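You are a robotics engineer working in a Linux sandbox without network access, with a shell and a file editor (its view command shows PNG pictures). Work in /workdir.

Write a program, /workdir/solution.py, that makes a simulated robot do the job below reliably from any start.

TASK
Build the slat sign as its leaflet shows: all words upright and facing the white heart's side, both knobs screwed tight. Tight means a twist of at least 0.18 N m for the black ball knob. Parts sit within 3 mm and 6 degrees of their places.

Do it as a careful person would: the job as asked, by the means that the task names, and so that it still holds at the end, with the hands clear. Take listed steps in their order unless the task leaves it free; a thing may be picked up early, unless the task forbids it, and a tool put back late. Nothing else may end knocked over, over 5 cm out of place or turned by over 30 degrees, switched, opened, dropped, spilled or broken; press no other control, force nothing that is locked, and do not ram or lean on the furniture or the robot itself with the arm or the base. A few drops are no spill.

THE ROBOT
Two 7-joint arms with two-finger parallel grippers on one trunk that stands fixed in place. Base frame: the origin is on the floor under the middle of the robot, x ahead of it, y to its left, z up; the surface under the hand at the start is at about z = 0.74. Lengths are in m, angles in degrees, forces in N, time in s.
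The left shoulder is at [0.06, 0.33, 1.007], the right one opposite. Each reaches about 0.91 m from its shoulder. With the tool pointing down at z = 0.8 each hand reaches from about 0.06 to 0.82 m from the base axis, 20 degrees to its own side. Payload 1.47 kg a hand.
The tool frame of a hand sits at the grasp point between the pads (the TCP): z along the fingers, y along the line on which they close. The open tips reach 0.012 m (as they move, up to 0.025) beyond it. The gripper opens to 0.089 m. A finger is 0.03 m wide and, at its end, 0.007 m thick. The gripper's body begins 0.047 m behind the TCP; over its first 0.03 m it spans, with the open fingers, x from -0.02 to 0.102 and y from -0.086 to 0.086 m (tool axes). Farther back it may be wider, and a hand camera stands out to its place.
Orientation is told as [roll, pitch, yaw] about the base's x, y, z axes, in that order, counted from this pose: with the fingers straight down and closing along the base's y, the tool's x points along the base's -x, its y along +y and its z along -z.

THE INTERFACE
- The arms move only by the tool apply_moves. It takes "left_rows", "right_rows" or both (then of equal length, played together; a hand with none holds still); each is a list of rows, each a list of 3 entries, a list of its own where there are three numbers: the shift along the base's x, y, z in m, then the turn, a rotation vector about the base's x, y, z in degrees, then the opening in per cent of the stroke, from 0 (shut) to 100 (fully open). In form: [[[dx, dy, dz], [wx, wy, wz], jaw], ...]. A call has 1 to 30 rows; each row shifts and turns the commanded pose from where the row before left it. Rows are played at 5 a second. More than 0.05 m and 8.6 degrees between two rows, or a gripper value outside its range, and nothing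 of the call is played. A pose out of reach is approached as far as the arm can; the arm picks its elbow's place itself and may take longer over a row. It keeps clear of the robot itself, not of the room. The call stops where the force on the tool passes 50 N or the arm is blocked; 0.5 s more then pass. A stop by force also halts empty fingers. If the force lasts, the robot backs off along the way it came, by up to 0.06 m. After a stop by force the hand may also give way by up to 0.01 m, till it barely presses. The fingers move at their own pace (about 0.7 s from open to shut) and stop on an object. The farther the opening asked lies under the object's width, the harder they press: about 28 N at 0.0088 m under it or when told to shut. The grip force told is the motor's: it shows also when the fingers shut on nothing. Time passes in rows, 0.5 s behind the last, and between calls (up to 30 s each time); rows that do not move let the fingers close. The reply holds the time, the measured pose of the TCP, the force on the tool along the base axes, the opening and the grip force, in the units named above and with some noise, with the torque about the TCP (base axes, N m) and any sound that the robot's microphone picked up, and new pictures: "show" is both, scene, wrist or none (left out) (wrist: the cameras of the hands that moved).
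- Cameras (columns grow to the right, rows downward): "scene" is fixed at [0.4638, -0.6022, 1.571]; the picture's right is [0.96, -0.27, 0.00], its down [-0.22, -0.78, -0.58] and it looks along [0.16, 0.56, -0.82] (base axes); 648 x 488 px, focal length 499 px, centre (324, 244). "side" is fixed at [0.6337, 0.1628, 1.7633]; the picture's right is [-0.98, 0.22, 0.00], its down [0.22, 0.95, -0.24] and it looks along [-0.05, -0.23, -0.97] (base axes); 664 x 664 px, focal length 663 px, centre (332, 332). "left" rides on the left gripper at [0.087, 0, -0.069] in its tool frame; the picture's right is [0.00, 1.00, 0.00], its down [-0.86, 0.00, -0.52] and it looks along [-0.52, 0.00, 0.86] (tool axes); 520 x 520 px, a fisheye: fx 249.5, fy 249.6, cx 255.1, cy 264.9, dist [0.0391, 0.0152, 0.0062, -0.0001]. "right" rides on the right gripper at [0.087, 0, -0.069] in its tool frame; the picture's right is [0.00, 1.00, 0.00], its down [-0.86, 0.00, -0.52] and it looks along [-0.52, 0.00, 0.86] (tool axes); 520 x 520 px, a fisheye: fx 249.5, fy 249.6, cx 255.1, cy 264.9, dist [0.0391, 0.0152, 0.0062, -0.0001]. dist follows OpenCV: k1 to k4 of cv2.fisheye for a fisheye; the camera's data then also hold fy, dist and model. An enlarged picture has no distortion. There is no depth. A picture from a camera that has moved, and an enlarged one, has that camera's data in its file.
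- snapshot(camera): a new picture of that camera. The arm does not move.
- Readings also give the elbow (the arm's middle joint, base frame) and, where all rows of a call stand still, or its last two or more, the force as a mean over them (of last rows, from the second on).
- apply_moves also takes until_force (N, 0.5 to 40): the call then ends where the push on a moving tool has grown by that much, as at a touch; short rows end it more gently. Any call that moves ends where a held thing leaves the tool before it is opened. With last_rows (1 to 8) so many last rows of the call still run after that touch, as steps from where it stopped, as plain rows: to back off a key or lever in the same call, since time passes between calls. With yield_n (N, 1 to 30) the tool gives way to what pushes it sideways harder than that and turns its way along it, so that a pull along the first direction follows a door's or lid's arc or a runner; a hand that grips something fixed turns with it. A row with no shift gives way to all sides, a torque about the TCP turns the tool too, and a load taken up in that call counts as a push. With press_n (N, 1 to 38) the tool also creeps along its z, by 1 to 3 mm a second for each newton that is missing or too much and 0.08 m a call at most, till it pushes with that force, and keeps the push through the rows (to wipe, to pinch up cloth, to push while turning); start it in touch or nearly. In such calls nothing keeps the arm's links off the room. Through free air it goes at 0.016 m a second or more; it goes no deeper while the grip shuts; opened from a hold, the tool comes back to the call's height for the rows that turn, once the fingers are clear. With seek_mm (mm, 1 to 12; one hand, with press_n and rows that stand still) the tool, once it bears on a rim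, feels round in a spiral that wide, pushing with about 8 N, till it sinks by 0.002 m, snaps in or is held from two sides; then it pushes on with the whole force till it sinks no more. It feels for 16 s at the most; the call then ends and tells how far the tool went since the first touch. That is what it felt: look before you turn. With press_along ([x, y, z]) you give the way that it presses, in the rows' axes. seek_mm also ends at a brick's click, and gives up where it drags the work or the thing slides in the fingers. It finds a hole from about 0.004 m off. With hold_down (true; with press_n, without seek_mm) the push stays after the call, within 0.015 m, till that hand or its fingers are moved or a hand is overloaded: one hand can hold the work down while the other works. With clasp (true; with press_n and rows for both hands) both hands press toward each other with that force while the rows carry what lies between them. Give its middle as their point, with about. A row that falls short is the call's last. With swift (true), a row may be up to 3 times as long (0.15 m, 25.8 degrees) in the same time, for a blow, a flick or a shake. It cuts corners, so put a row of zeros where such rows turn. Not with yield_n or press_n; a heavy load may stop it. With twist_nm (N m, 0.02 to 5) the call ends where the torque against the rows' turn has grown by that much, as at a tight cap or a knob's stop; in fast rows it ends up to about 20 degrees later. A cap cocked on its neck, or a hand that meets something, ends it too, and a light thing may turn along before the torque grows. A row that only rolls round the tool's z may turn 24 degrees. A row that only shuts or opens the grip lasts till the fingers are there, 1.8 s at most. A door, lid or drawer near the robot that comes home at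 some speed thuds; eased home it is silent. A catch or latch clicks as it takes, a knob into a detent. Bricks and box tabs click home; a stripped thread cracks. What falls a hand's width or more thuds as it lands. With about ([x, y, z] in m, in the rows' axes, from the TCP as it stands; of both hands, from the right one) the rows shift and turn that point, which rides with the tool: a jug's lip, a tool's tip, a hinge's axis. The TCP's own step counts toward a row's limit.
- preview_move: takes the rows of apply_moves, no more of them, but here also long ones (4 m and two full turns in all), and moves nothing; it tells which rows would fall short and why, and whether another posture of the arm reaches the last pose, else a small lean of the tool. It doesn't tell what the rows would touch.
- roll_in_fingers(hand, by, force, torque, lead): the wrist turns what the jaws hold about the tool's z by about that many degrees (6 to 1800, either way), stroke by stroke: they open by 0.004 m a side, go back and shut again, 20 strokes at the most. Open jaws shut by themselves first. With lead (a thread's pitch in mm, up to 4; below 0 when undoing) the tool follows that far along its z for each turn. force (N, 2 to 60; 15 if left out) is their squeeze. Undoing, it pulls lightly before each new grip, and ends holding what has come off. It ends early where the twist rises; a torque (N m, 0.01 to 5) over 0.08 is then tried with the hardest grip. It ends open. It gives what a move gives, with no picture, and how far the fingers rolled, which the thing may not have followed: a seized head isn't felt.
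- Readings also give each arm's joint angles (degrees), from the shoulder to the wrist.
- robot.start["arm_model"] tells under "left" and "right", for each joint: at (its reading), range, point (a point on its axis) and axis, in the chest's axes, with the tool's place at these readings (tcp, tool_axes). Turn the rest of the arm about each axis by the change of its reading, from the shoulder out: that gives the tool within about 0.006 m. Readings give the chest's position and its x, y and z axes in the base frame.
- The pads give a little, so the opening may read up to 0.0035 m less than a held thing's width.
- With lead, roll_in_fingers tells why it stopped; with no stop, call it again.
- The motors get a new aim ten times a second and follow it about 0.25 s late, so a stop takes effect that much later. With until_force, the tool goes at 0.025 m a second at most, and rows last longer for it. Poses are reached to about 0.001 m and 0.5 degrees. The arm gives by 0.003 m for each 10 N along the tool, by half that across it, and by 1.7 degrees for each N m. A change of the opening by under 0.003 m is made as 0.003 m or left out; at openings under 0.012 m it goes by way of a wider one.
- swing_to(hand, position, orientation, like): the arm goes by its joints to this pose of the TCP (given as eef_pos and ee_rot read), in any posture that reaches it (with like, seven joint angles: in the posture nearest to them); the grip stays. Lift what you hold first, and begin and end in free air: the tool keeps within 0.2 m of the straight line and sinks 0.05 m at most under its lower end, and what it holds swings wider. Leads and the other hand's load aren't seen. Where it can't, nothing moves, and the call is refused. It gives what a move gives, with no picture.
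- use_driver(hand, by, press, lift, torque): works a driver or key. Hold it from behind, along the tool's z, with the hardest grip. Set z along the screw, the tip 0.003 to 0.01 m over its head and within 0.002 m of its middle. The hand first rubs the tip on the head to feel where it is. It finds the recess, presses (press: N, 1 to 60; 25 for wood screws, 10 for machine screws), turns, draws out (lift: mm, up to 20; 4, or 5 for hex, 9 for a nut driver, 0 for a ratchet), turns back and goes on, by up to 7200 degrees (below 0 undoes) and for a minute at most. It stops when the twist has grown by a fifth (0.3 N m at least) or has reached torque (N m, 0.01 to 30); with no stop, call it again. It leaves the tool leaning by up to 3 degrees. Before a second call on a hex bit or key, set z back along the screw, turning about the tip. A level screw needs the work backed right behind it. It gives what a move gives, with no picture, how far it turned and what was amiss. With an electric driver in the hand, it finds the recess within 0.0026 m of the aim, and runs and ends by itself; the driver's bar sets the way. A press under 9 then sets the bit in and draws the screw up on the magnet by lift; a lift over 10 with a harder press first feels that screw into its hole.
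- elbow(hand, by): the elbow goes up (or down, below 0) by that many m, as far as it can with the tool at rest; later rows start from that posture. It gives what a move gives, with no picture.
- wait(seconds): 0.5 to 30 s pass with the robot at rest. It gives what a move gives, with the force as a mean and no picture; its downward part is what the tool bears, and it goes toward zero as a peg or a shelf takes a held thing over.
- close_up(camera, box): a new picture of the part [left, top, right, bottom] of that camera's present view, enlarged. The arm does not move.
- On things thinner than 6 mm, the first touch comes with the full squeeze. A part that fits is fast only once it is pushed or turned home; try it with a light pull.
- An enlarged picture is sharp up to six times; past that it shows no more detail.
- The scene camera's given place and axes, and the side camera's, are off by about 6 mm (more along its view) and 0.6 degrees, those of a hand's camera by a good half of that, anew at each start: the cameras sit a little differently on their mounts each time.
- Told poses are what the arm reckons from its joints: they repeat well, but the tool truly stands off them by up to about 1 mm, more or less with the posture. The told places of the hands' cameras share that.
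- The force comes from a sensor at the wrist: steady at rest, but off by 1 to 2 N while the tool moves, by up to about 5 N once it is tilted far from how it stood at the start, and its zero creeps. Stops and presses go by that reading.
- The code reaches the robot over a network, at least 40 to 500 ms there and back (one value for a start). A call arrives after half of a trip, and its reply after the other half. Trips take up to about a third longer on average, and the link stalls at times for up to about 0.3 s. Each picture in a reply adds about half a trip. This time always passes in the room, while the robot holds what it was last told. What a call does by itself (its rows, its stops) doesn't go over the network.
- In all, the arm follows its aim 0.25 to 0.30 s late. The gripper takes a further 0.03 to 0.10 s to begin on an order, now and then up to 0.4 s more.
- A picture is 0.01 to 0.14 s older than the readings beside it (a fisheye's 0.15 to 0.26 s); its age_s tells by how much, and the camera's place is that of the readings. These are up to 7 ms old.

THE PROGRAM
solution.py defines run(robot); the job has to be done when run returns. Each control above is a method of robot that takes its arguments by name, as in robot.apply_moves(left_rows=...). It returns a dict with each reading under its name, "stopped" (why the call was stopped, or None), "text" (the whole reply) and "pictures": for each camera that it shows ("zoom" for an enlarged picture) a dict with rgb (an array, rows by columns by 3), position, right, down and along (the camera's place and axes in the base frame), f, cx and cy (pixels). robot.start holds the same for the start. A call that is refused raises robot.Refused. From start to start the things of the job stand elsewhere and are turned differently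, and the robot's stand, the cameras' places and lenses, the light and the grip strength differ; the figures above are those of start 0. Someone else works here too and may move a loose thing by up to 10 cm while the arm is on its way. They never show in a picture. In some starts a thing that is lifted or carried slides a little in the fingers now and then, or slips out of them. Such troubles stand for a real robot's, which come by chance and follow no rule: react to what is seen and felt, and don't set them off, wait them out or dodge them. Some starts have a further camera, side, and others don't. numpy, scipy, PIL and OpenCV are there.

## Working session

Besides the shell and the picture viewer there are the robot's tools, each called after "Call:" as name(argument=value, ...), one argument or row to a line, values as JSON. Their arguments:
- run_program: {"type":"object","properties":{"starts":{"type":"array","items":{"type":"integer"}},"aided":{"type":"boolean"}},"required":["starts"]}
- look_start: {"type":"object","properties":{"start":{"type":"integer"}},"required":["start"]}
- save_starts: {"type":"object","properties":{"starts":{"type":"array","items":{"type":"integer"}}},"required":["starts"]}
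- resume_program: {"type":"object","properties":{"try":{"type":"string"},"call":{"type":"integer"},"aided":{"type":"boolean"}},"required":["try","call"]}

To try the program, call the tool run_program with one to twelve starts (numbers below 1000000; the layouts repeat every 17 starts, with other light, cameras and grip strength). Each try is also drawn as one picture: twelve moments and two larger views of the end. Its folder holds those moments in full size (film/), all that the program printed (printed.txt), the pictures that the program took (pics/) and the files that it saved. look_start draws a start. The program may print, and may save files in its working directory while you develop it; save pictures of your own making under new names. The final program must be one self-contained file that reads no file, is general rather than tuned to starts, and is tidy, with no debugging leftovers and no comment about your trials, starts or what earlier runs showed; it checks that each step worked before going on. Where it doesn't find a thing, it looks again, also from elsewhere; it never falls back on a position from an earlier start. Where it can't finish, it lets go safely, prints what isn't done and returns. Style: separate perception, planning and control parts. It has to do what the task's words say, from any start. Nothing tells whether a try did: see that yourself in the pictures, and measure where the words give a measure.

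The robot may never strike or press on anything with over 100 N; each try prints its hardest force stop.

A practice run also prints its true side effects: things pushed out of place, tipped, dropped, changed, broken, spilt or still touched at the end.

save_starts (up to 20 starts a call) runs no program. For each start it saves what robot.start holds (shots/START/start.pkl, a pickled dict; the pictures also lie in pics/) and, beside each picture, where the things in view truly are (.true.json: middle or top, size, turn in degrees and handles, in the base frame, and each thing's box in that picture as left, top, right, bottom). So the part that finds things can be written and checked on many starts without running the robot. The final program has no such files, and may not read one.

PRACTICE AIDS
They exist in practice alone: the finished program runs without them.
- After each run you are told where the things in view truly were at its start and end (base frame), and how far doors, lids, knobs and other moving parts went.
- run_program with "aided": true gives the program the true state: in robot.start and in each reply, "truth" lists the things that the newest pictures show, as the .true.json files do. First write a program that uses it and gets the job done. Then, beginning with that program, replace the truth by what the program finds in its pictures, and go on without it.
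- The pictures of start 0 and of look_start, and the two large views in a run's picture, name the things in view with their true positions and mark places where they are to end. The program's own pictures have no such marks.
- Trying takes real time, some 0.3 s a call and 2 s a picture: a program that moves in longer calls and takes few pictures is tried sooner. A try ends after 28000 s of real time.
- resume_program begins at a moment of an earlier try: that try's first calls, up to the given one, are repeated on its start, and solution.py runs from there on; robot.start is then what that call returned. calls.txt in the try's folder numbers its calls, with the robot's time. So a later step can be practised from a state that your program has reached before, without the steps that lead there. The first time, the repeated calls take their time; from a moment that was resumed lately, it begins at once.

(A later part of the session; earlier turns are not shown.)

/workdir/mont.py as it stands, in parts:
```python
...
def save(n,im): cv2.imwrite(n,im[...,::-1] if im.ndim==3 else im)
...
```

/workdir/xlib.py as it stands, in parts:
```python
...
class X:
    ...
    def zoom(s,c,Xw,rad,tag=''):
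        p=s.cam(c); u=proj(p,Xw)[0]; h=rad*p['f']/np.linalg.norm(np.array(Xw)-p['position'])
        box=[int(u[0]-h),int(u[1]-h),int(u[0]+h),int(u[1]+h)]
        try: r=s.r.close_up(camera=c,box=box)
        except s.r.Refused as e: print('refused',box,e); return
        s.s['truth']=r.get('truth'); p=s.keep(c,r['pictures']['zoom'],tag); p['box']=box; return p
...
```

Call:
run_program(
  starts=[176,177,178,179,180,181,182,184,185,186,217,207],
)

```text
start 176: the program ran to its end; ended at 1329 s after 497 calls; force stops 0; side effects: none; picture: runs/045_start176/film.png
truly, at the start (base frame, m): sign foot middle [0.483, -0.01, 0.771], turned -89.0 degrees; grooved post middle [0.584, -0.376, 0.817], turned 114.0 degrees; grooved post middle [0.695, -0.266, 0.798], turned -88.0 degrees; brown slat middle [0.601, 0.111, 0.765], turned -73.0 degrees; green slat middle [0.562, 0.266, 0.765], turned -168.0 degrees; white slat middle [0.343, 0.267, 0.765], turned -24.0 degrees; black slat middle [0.417, 0.154, 0.765], turned -174.0 degrees; top rail middle [0.349, -0.201, 0.756], turned -87.0 degrees; black ball knob middle [0.411, 0.074, 0.764], turned 172.0 degrees; black ball knob middle [0.575, -0.221, 0.764], turned -80.0 degrees; blue project board middle [0.463, -0.01, 0.749], turned -89.0 degrees; slat sign leaflet middle [0.788, -0.1, 0.873], turned -87.0 degrees
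truly, at the end (base frame, m): sign foot middle [0.481, -0.009, 0.771], turned -90.0 degrees; grooved post middle [0.481, -0.103, 0.848], turned 87.0 degrees; grooved post middle [0.481, 0.086, 0.848], turned -93.0 degrees; brown slat middle [0.481, -0.009, 0.787], turned -90.0 degrees; green slat middle [0.481, -0.008, 0.819], turned -90.0 degrees; white slat middle [0.481, -0.009, 0.851], turned -90.0 degrees; black slat middle [0.481, -0.009, 0.883], turned -90.0 degrees; top rail middle [0.482, -0.009, 0.907], turned -90.0 degrees; black ball knob middle [0.481, 0.086, 0.929], turned -59.0 degrees; black ball knob middle [0.481, -0.103, 0.929], turned -102.0 degrees; tea towel middle [0.608, 0.543, 0.757], its own corners [[0.734, 0.545, 0.742], [0.638, 0.553, 0.741], [0.485, 0.475, 0.741], [0.557, 0.585, 0.755]], 19% lying open
The sign is built and both knobs are tight.

start 177: the program ran to its end; ended at 1642 s after 659 calls; force stops 0; side effects: none; picture: runs/045_start177/film.png
truly, at the start (base frame, m): sign foot middle [0.537, 0.035, 0.771], turned -90.0 degrees; grooved post middle [0.405, -0.397, 0.756], turned -104.0 degrees; grooved post middle [0.613, -0.3, 0.826], turned -14.0 degrees; brown slat middle [0.527, 0.315, 0.765], turned -142.0 degrees; green slat middle [0.678, 0.33, 0.765], turned 100.0 degrees; white slat middle [0.358, 0.343, 0.765], turned 81.0 degrees; black slat middle [0.647, 0.119, 0.765], turned 83.0 degrees; top rail middle [0.403, -0.155, 0.756], turned -88.0 degrees; black ball knob middle [0.37, 0.133, 0.764], turned -34.0 degrees; black ball knob middle [0.522, -0.321, 0.755], turned -130.0 degrees; blue project board middle [0.517, 0.035, 0.749], turned -90.0 degrees
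truly, at the end (base frame, m): sign foot middle [0.538, 0.036, 0.771], turned -90.0 degrees; grooved post middle [0.538, -0.059, 0.848], turned 88.0 degrees; grooved post middle [0.538, 0.131, 0.848], turned -93.0 degrees; brown slat middle [0.538, 0.036, 0.787], turned -90.0 degrees; green slat middle [0.537, 0.036, 0.819], turned -90.0 degrees; white slat middle [0.537, 0.036, 0.851], turned -90.0 degrees; black slat middle [0.537, 0.036, 0.883], turned -90.0 degrees; top rail middle [0.537, 0.036, 0.907], turned -90.0 degrees; black ball knob middle [0.538, 0.131, 0.929], turned -144.0 degrees; black ball knob middle [0.538, -0.059, 0.929], turned -149.0 degrees
Setback: the right hand didn't get there: stopped in row 7 (right hand): the held thing left the tool; the commanded pose is now the measured one.
Setback: the right hand didn't get there: stopped (right hand): the held thing left the tool; the commanded pose is now the measured one.
Setback: the left hand didn't get there: stopped in row 7 (left hand): the held thing left the tool; the commanded pose is now the measured one.
The sign is built and both knobs are tight.

start 178: the program ran to its end; ended at 1452 s after 566 calls; force stops 0; side effects: none; picture: runs/045_start178/film.png
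truly, at the start (base frame, m): sign foot middle [0.383, -0.108, 0.771], turned 95.0 degrees; grooved post middle [0.559, -0.295, 0.826], turned -43.0 degrees; grooved post middle [0.463, -0.315, 0.826], turned -19.0 degrees; brown slat middle [0.294, 0.194, 0.765], turned -137.0 degrees; green slat middle [0.553, 0.017, 0.765], turned 68.0 degrees; white slat middle [0.258, 0.028, 0.765], turned -73.0 degrees; black slat middle [0.43, 0.175, 0.765], turned -90.0 degrees; top rail middle [0.3, -0.26, 0.756], turned -88.0 degrees; black ball knob middle [0.526, -0.44, 0.754], turned -139.0 degrees; black ball knob middle [0.465, -0.436, 0.755], turned 10.0 degrees; blue project board middle [0.415, -0.07, 0.749], turned -90.0 degrees; slat sign leaflet middle [0.732, -0.142, 0.873], turned -92.0 degrees
truly, at the end (base frame, m): sign foot middle [0.382, -0.108, 0.771], turned 94.0 degrees; grooved post middle [0.375, -0.013, 0.848], turned -88.0 degrees; grooved post middle [0.39, -0.203, 0.848], turned 91.0 degrees; brown slat middle [0.382, -0.108, 0.787], turned 95.0 degrees; green slat middle [0.382, -0.107, 0.819], turned 95.0 degrees; white slat middle [0.382, -0.108, 0.851], turned 95.0 degrees; black slat middle [0.382, -0.107, 0.883], turned 95.0 degrees; top rail middle [0.382, -0.107, 0.907], turned -85.0 degrees; black ball knob middle [0.39, -0.203, 0.929], turned 73.0 degrees; black ball knob middle [0.375, -0.013, 0.929], turned -7.0 degrees; tea towel middle [0.558, 0.493, 0.757], its own corners [[0.684, 0.495, 0.742], [0.588, 0.503, 0.741], [0.435, 0.425, 0.741], [0.507, 0.535, 0.755]], 19% lying open
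Setback: the left hand didn't get there: stopped (left hand): the held thing left the tool; the commanded pose is now the measured one.
The sign is built and both knobs are tight.

start 179: the program ran to its end; ended at 1271 s after 451 calls; force stops 0; side effects: none; picture: runs/045_start179/film.png
truly, at the start (base frame, m): sign foot middle [0.544, 0.001, 0.771], turned 108.0 degrees; grooved post middle [0.624, -0.286, 0.826], turned -141.0 degrees; grooved post middle [0.564, -0.348, 0.826], turned 13.0 degrees; brown slat middle [0.424, 0.228, 0.765], turned -89.0 degrees; green slat middle [0.556, 0.327, 0.765], turned 119.0 degrees; white slat middle [0.341, 0.267, 0.765], turned -46.0 degrees; black slat middle [0.329, 0.084, 0.765], turned -42.0 degrees; top rail middle [0.359, -0.208, 0.756], turned -87.0 degrees; black ball knob middle [0.562, -0.274, 0.764], turned 28.0 degrees; black ball knob middle [0.579, -0.188, 0.764], turned -70.0 degrees; blue project board middle [0.472, -0.017, 0.749], turned -89.0 degrees
truly, at the end (base frame, m): sign foot middle [0.544, 0.001, 0.771], turned 107.0 degrees; grooved post middle [0.515, 0.092, 0.848], turned -76.0 degrees; grooved post middle [0.572, -0.09, 0.848], turned 104.0 degrees; brown slat middle [0.543, 0.001, 0.787], turned 108.0 degrees; green slat middle [0.544, 0.001, 0.819], turned 108.0 degrees; white slat middle [0.544, 0.001, 0.851], turned 108.0 degrees; black slat middle [0.544, 0.001, 0.883], turned 108.0 degrees; top rail middle [0.544, 0.002, 0.907], turned -72.0 degrees; black ball knob middle [0.515, 0.092, 0.929], turned 22.0 degrees; black ball knob middle [0.572, -0.09, 0.929], turned 103.0 degrees; tea towel middle [0.608, 0.543, 0.757], its own corners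 [[0.734, 0.545, 0.742], [0.638, 0.553, 0.741], [0.485, 0.475, 0.741], [0.557, 0.585, 0.755]], 19% lying open
The sign is built and both knobs are tight.

start 180: the program ran to its end; ended at 1214 s after 473 calls; force stops 0; side effects: none; picture: runs/045_start180/film.png
truly, at the start (base frame, m): sign foot middle [0.56, -0.004, 0.771], turned 77.0 degrees; grooved post middle [0.556, -0.237, 0.826], turned 101.0 degrees; grooved post middle [0.409, -0.481, 0.756], turned -108.0 degrees; brown slat middle [0.397, 0.256, 0.765], turned 113.0 degrees; green slat middle [0.572, 0.256, 0.765], turned 107.0 degrees; white slat middle [0.325, 0.055, 0.765], turned -140.0 degrees; black slat middle [0.48, 0.225, 0.765], turned -90.0 degrees; top rail middle [0.35, -0.21, 0.756], turned -88.0 degrees; black ball knob middle [0.492, -0.348, 0.764], turned -87.0 degrees; black ball knob middle [0.573, -0.3, 0.764], turned -125.0 degrees; blue project board middle [0.465, -0.02, 0.749], turned -90.0 degrees; slat sign leaflet middle [0.772, -0.093, 0.873], turned -96.0 degrees
truly, at the end (base frame, m): sign foot middle [0.56, -0.003, 0.771], turned 77.0 degrees; grooved post middle [0.537, -0.095, 0.848], turned 74.0 degrees; grooved post middle [0.582, 0.089, 0.848], turned -107.0 degrees; brown slat middle [0.56, -0.003, 0.787], turned 77.0 degrees; green slat middle [0.56, -0.003, 0.819], turned 77.0 degrees; white slat middle [0.56, -0.003, 0.851], turned 77.0 degrees; black slat middle [0.56, -0.003, 0.883], turned 77.0 degrees; top rail middle [0.559, -0.004, 0.907], turned -103.0 degrees; black ball knob middle [0.582, 0.089, 0.929], turned -124.0 degrees; black ball knob middle [0.537, -0.095, 0.929], turned -159.0 degrees; tea towel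 middle [0.608, 0.543, 0.757], its own corners [[0.734, 0.545, 0.742], [0.638, 0.553, 0.741], [0.485, 0.475, 0.741], [0.557, 0.585, 0.755]], 19% lying open
The sign is built and both knobs are tight.

start 181: the program ran to its end; ended at 1337 s after 469 calls; force stops 0; side effects: none; picture: runs/045_start181/film.png
truly, at the start (base frame, m): sign foot middle [0.37, 0.092, 0.771], turned -156.0 degrees; grooved post middle [0.517, -0.212, 0.826], turned -16.0 degrees; grooved post middle [0.449, -0.304, 0.826], turned -136.0 degrees; brown slat middle [0.255, 0.311, 0.765], turned -116.0 degrees; green slat middle [0.578, 0.162, 0.765], turned -92.0 degrees; white slat middle [0.341, 0.343, 0.765], turned 96.0 degrees; black slat middle [0.482, 0.36, 0.765], turned 67.0 degrees; top rail middle [0.29, -0.156, 0.756], turned -90.0 degrees; black ball knob middle [0.359, -0.182, 0.764], turned -81.0 degrees; black ball knob middle [0.438, -0.244, 0.764], turned 68.0 degrees; blue project board middle [0.41, 0.031, 0.749], turned -92.0 degrees; slat sign leaflet middle [0.741, 0.114, 0.873], turned -94.0 degrees
truly, at the end (base frame, m): sign foot middle [0.37, 0.091, 0.771], turned -157.0 degrees; grooved post middle [0.282, 0.053, 0.848], turned 20.0 degrees; grooved post middle [0.457, 0.128, 0.848], turned -159.0 degrees; brown slat middle [0.369, 0.091, 0.787], turned -156.0 degrees; green slat middle [0.37, 0.091, 0.819], turned -156.0 degrees; white slat middle [0.37, 0.091, 0.851], turned -156.0 degrees; black slat middle [0.37, 0.091, 0.883], turned -156.0 degrees; top rail middle [0.37, 0.091, 0.907], turned 24.0 degrees; black ball knob middle [0.457, 0.128, 0.929], turned -82.0 degrees; black ball knob middle [0.282,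 0.053, 0.929], turned 158.0 degrees; tea towel middle [0.558, 0.593, 0.757], its own corners [[0.684, 0.595, 0.742], [0.589, 0.603, 0.741], [0.435, 0.525, 0.741], [0.507, 0.634, 0.755]], 19% lying open
The sign is built and both knobs are tight.

start 182: the program ran to its end; ended at 1313 s after 459 calls; force stops 0; side effects: none; picture: runs/045_start182/film.png
truly, at the start (base frame, m): sign foot middle [0.42, 0.034, 0.771], turned -3.0 degrees; grooved post middle [0.537, -0.329, 0.826], turned -157.0 degrees; grooved post middle [0.531, -0.232, 0.826], turned -99.0 degrees; brown slat middle [0.348, 0.183, 0.765], turned 94.0 degrees; green slat middle [0.48, 0.14, 0.765], turned 165.0 degrees; white slat middle [0.397, 0.278, 0.765], turned 92.0 degrees; black slat middle [0.549, 0.277, 0.765], turned -107.0 degrees; top rail middle [0.288, -0.178, 0.756], turned -90.0 degrees; black ball knob middle [0.372, -0.275, 0.764], turned -156.0 degrees; black ball knob middle [0.551, -0.164, 0.764], turned 159.0 degrees; slat sign leaflet middle [0.731, 0.115, 0.873], turned -83.0 degrees; blue project board middle [0.41, 0.008, 0.749], turned -92.0 degrees
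truly, at the end (base frame, m): sign foot middle [0.42, 0.032, 0.771], turned -4.0 degrees; grooved post middle [0.514, 0.026, 0.848], turned 174.0 degrees; grooved post middle [0.325, 0.037, 0.848], turned -5.0 degrees; brown slat middle [0.42, 0.032, 0.787], turned -3.0 degrees; green slat middle [0.42, 0.032, 0.819], turned -3.0 degrees; white slat middle [0.42, 0.032, 0.851], turned -3.0 degrees; black slat middle [0.42, 0.031, 0.883], turned -3.0 degrees; top rail middle [0.42, 0.031, 0.907], turned -3.0 degrees; black ball knob middle [0.514, 0.026, 0.929], turned 87.0 degrees; black ball knob middle [0.326, 0.037, 0.929], turned 51.0 degrees; tea towel middle [0.558, 0.593, 0.757], its own corners [[0.684, 0.595, 0.742], [0.588, 0.603, 0.741], [0.435, 0.525, 0.741], [0.507, 0.635, 0.755]], 19% lying open
The sign is built and both knobs are tight.

start 184: the program ran to its end; ended at 1283 s after 459 calls; force stops 0; side effects: none; picture: runs/045_start184/film.png
truly, at the start (base frame, m): sign foot middle [0.371, 0.094, 0.771], turned -8.0 degrees; grooved post middle [0.36, -0.142, 0.826], turned 35.0 degrees; grooved post middle [0.447, -0.276, 0.826], turned -103.0 degrees; brown slat middle [0.34, 0.355, 0.765], turned -75.0 degrees; green slat middle [0.438, 0.209, 0.765], turned -170.0 degrees; white slat middle [0.263, 0.258, 0.765], turned -110.0 degrees; black slat middle [0.563, 0.18, 0.765], turned 95.0 degrees; top rail middle [0.291, -0.137, 0.756], turned -88.0 degrees; black ball knob middle [0.565, -0.136, 0.764], turned -166.0 degrees; black ball knob middle [0.516, -0.191, 0.764], turned 40.0 degrees; blue project board middle [0.407, 0.052, 0.749], turned -90.0 degrees; slat sign leaflet middle [0.733, 0.172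, 0.873], turned -81.0 degrees
truly, at the end (base frame, m): sign foot middle [0.37, 0.094, 0.771], turned -9.0 degrees; grooved post middle [0.464, 0.079, 0.848], turned 169.0 degrees; grooved post middle [0.277, 0.108, 0.848], turned -12.0 degrees; brown slat middle [0.371, 0.094, 0.787], turned -9.0 degrees; green slat middle [0.37, 0.094, 0.819], turned -9.0 degrees; white slat middle [0.371, 0.093, 0.851], turned -9.0 degrees; black slat middle [0.371, 0.093, 0.883], turned -9.0 degrees; top rail middle [0.37, 0.093, 0.907], turned -9.0 degrees; black ball knob middle [0.277, 0.108, 0.929], turned -110.0 degrees; black ball knob middle [0.464, 0.079, 0.929], turned 99.0 degrees; tea towel middle [0.558, 0.643, 0.757], its own corners [[0.684, 0.645, 0.742], [0.588, 0.653, 0.741], [0.434, 0.575, 0.741], [0.507, 0.685, 0.755]], 19% lying open
The sign is built and both knobs are tight.

start 185: the program ran to its end; ended at 1296 s after 500 calls; force stops 0; side effects: none; picture: runs/045_start185/film.png
truly, at the start (base frame, m): sign foot middle [0.608, -0.1, 0.771], turned 92.0 degrees; grooved post middle [0.596, -0.429, 0.826], turned 124.0 degrees; grooved post middle [0.601, -0.318, 0.826], turned -169.0 degrees; brown slat middle [0.623, 0.17, 0.765], turned 42.0 degrees; green slat middle [0.54, 0.125, 0.765], turned -90.0 degrees; white slat middle [0.343, -0.023, 0.765], turned 122.0 degrees; black slat middle [0.459, 0.195, 0.765], turned -85.0 degrees; top rail middle [0.35, -0.31, 0.756], turned -88.0 degrees; black ball knob middle [0.284, -0.259, 0.76], turned 116.0 degrees; black ball knob middle [0.473, -0.456, 0.764], turned 114.0 degrees; blue project board middle [0.465, -0.12, 0.749], turned -90.0 degrees
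truly, at the end (base frame, m): sign foot middle [0.554, -0.109, 0.771], turned 94.0 degrees; grooved post middle [0.56, -0.204, 0.848], turned 91.0 degrees; grooved post middle [0.548, -0.015, 0.848], turned -89.0 degrees; brown slat middle [0.554, -0.109, 0.787], turned 94.0 degrees; green slat middle [0.554, -0.109, 0.819], turned 94.0 degrees; white slat middle [0.554, -0.109, 0.851], turned 94.0 degrees; black slat middle [0.554, -0.109, 0.883], turned 94.0 degrees; top rail middle [0.554, -0.109, 0.907], turned -86.0 degrees; black ball knob middle [0.56, -0.204, 0.929], turned 45.0 degrees; black ball knob middle [0.548, -0.015, 0.929], turned 106.0 degrees; tea towel middle [0.608, 0.443, 0.757], its own corners [[0.734, 0.445, 0.742], [0.638, 0.453, 0.741], [0.485, 0.375, 0.741], [0.557, 0.485, 0.755]], 19% lying open
The sign is built and both knobs are tight.

start 186: the program ran to its end; ended at 1306 s after 513 calls; force stops 0; side effects: none; picture: runs/045_start186/film.png
truly, at the start (base frame, m): sign foot middle [0.387, -0.107, 0.771], turned 88.0 degrees; grooved post middle [0.534, -0.323, 0.826], turned 2.0 degrees; grooved post middle [0.467, -0.277, 0.826], turned 179.0 degrees; brown slat middle [0.577, 0.06, 0.765], turned 88.0 degrees; green slat middle [0.263, 0.131, 0.765], turned 86.0 degrees; white slat middle [0.302, 0.118, 0.765], turned -89.0 degrees; black slat middle [0.422, 0.121, 0.765], turned -89.0 degrees; top rail middle [0.303, -0.317, 0.756], turned -87.0 degrees; black ball knob middle [0.445, -0.447, 0.764], turned -112.0 degrees; black ball knob middle [0.367, -0.326, 0.764], turned -124.0 degrees; blue project board middle [0.413, -0.125, 0.749], turned -89.0 degrees; slat sign leaflet middle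 [0.745, -0.133, 0.873], turned -86.0 degrees
truly, at the end (base frame, m): sign foot middle [0.387, -0.106, 0.771], turned 88.0 degrees; grooved post middle [0.385, -0.201, 0.848], turned 85.0 degrees; grooved post middle [0.39, -0.011, 0.848], turned -95.0 degrees; brown slat middle [0.387, -0.106, 0.787], turned 89.0 degrees; green slat middle [0.387, -0.106, 0.819], turned 89.0 degrees; white slat middle [0.388, -0.106, 0.851], turned 89.0 degrees; black slat middle [0.388, -0.106, 0.883], turned 89.0 degrees; top rail middle [0.388, -0.105, 0.907], turned 88.0 degrees; black ball knob middle [0.385, -0.201, 0.929], turned -137.0 degrees; black ball knob middle [0.39, -0.011, 0.929], turned -58.0 degrees; tea towel middle [0.558, 0.443, 0.757], its own corners [[0.684, 0.445, 0.742], [0.588, 0.453, 0.741], [0.435, 0.375, 0.741], [0.507, 0.485, 0.755]], 19% lying open
Setback: the right hand didn't get there: stopped in row 12 (right hand): the held thing left the tool; the commanded pose is now the measured one.
The sign is built and both knobs are tight.

start 217: the program ran to its end; ended at 1795 s after 691 calls; force stops 0; side effects: none; picture: runs/045_start217/film.png
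truly, at the start (base frame, m): sign foot middle [0.628, -0.072, 0.771], turned -16.0 degrees; grooved post middle [0.598, 0.062, 0.826], turned -54.0 degrees; grooved post middle [0.543, -0.344, 0.826], turned 159.0 degrees; brown slat middle [0.55, 0.123, 0.765], turned 95.0 degrees; green slat middle [0.716, 0.139, 0.765], turned 106.0 degrees; white slat middle [0.488, 0.301, 0.765], turned -85.0 degrees; black slat middle [0.369, 0.269, 0.748], turned -70.0 degrees; top rail middle [0.45, -0.21, 0.756], turned -88.0 degrees; black ball knob middle [0.63, -0.207, 0.764], turned 73.0 degrees; black ball knob middle [0.628, -0.28, 0.764], turned 177.0 degrees; blue project board middle [0.565, -0.02, 0.749], turned -90.0 degrees
truly, at the end (base frame, m): sign foot middle [0.571, -0.048, 0.771], turned -15.0 degrees; grooved post middle [0.663, -0.072, 0.848], turned 162.0 degrees; grooved post middle [0.479, -0.024, 0.848], turned -18.0 degrees; brown slat middle [0.571, -0.048, 0.787], turned -14.0 degrees; green slat middle [0.571, -0.048, 0.819], turned -14.0 degrees; white slat middle [0.571, -0.048, 0.851], turned -14.0 degrees; black slat middle [0.571, -0.048, 0.883], turned -14.0 degrees; top rail middle [0.572, -0.047, 0.907], turned -15.0 degrees; black ball knob middle [0.479, -0.024, 0.929], turned 126.0 degrees; black ball knob middle [0.663, -0.072, 0.929], turned -134.0 degrees
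Setback: the right hand didn't get there: stopped in row 5 (right hand): the held thing left the tool; the commanded pose is now the measured one.
Setback: the left hand didn't get there: stopped in row 8 (left hand): the held thing left the tool; the commanded pose is now the measured one.
Setback: the left hand didn't get there: stopped in row 8 (left hand): the held thing left the tool; the commanded pose is now the measured one.
The sign is built and both knobs are tight.

start 207: the program ran to its end; ended at 1417 s after 518 calls; force stops 0; side effects: none; picture: runs/045_start207/film.png
truly, at the start (base frame, m): sign foot middle [0.627, -0.061, 0.771], turned -99.0 degrees; grooved post middle [0.667, -0.261, 0.826], turned -175.0 degrees; grooved post middle [0.678, -0.214, 0.826], turned 178.0 degrees; brown slat middle [0.495, 0.359, 0.765], turned -83.0 degrees; green slat middle [0.317, 0.107, 0.747], turned 107.0 degrees; white slat middle [0.41, 0.275, 0.765], turned -90.0 degrees; black slat middle [0.629, 0.329, 0.765], turned 110.0 degrees; top rail middle [0.4, -0.16, 0.756], turned -88.0 degrees; black ball knob middle [0.508, -0.329, 0.755], turned 162.0 degrees; black ball knob middle [0.569, -0.302, 0.764], turned 96.0 degrees; blue project board middle [0.515, 0.03, 0.749], turned -90.0 degrees; slat sign leaflet middle [0.815, 0.03, 0.873], turned -90.0 degrees
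truly, at the end (base frame, m): sign foot middle [0.604, -0.04, 0.771], turned -98.0 degrees; grooved post middle [0.617, 0.054, 0.848], turned -101.0 degrees; grooved post middle [0.59, -0.134, 0.848], turned 79.0 degrees; brown slat middle [0.604, -0.039, 0.787], turned -98.0 degrees; green slat middle [0.604, -0.04, 0.819], turned -98.0 degrees; white slat middle [0.604, -0.04, 0.851], turned -98.0 degrees; black slat middle [0.604, -0.04, 0.883], turned -98.0 degrees; top rail middle [0.603, -0.041, 0.907], turned -98.0 degrees; black ball knob middle [0.617, 0.054, 0.929], turned -47.0 degrees; black ball knob middle [0.59, -0.134, 0.929], turned 159.0 degrees
The sign is built and both knobs are tight.
```

```bash
cd /workdir && ls runs/045_start177/film | head -20 && python3 - <<'EOF'
from PIL import Image, ImageDraw
import glob
ds=sorted(glob.glob('runs/045_*'))
W=Image.new('RGB',(4*400,3*400))
for i,d in enumerate(ds):
    f=sorted(glob.glob(d+'/pics/*zoom.png'),key=lambda s:int(s.split('/')[-1].split('_')[0]))[-1]
    im=Image.open(f).convert('RGB').resize((400,400)).rotate(180); ImageDraw.Draw(im).text((5,5),d[-3:],fill=(255,255,0))
    W.paste(im,(i%4*400,i//4*400))
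W.save('/tmp/v.png')
EOF
md5sum solution.py final_v8.py; grep -n "DEV\|open(\|trace\|pickle\|truth\|start [0-9]\|layout" solution.py; grep -n "print(" solution.py; head -30 solution.py; python3 -m pyflakes solution.py 2>&1 | head
```

```text
00_0s.png
01_43s.png
02_112s.png
03_162s.png
04_267s.png
05_376s.png
06_485s.png
07_670s.png
08_922s.png
09_1177s.png
10_1388s.png
11_1642s.png
b22868c6250f1c00335ef55f5cf2f787  solution.py
b22868c6250f1c00335ef55f5cf2f787  final_v8.py
93:    cosine = (np.trace(a[:3, :3].T @ b[:3, :3]) - 1) / 2
1920:                print(f"Setback: {setback}.")
2129:                print(f"Setback: {setback}.")
2146:        print("The sign isn't finished. Not in place: " + ", ".join(part.name for part in missing) + ".")
2148:        print("The sign is built, but the fingers slip before both knobs are tight.")
2150:        print("The sign is built and both knobs are tight.")
"""Builds the slat sign: two posts on the foot, four slats, the top rail, two knobs.

The file has five parts: geometry, the parts' shapes, perception, planning and control.
Lengths are in m and angles in degrees; a pose is a 4 x 4 matrix in the base frame.
"""
import collections
import functools
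import itertools
from dataclasses import dataclass, field, replace

import cv2
import numpy as np
from scipy import ndimage
from scipy.optimize import least_squares
from scipy.spatial.transform import Rotation


class Setback(Exception):
    """A step didn't work out; the text says what is amiss."""


# ======================================================================================
# Geometry
# ======================================================================================

EX, EY, EZ = np.eye(3)
TOOL_DOWN = np.diag([-1.0, 1.0, -1.0])
HANDS = ("left", "right")
SIDE = {"left": 1.0, "right": -1.0}
OTHER = {"left": "right", "right": "left"}
python3.13: No module named pyflakes
```

View /tmp/v.png

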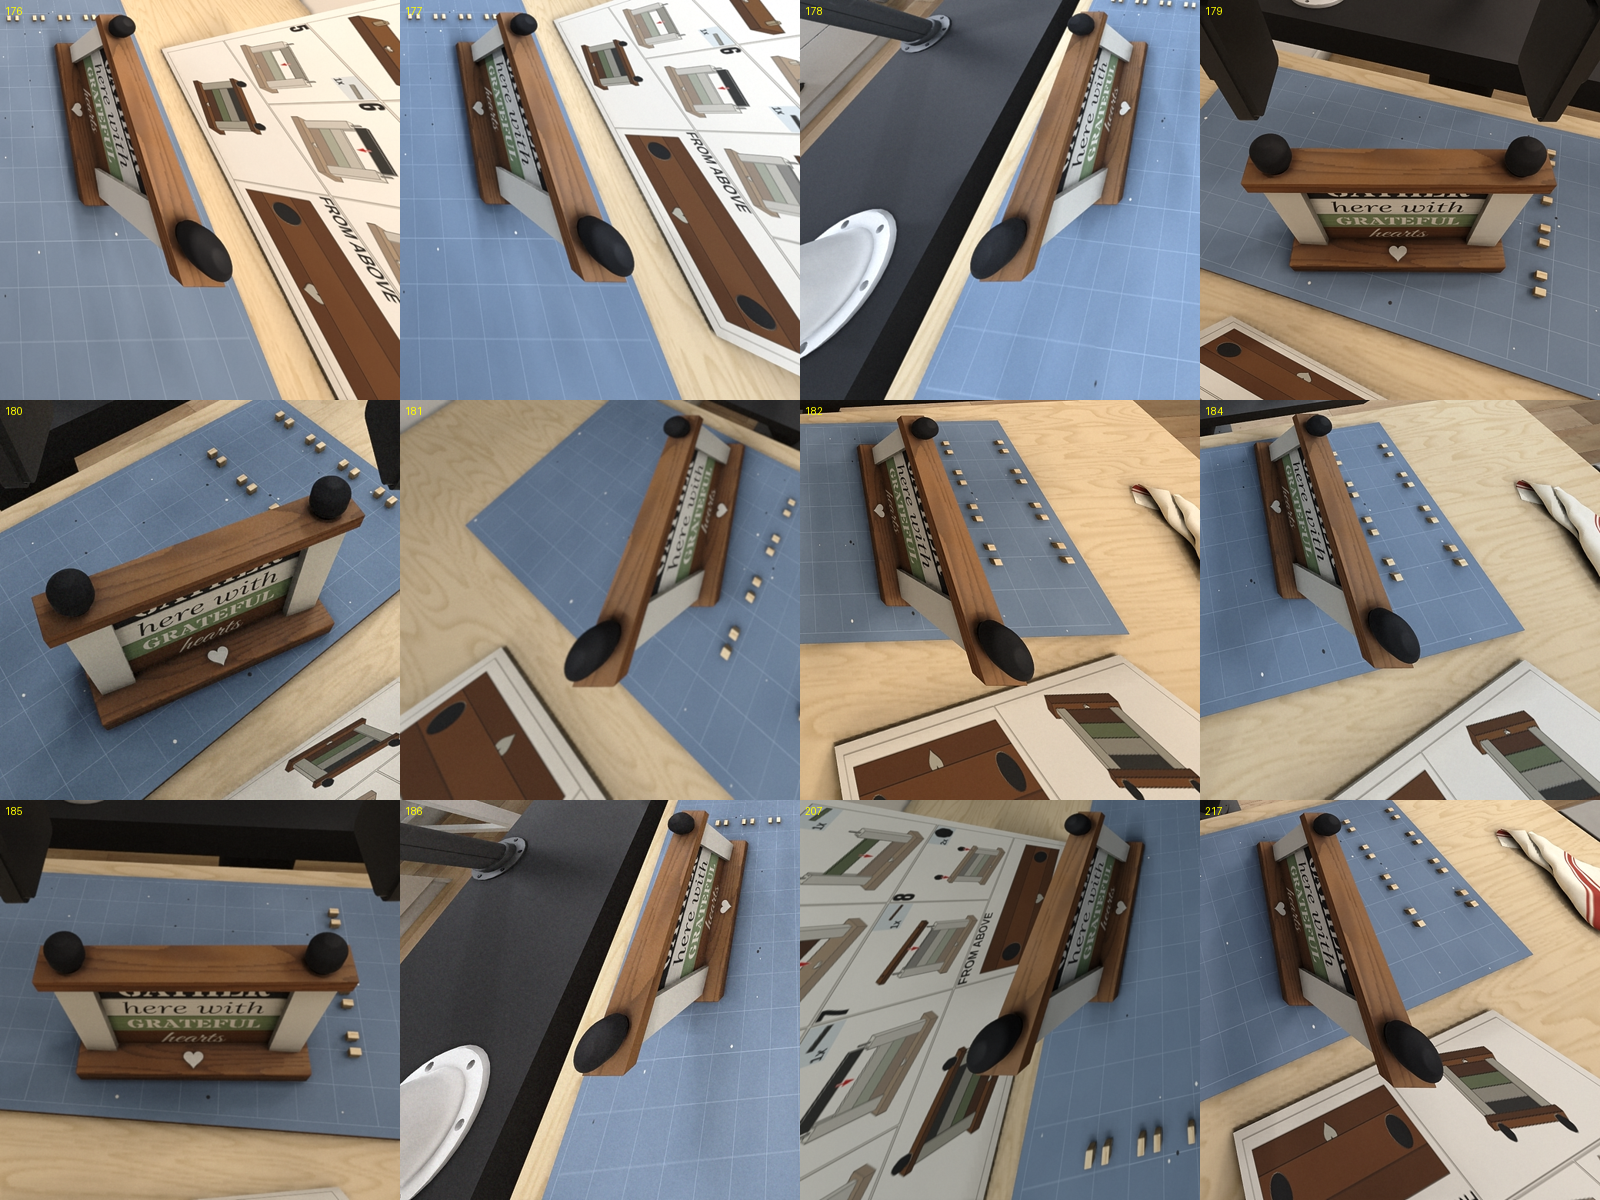

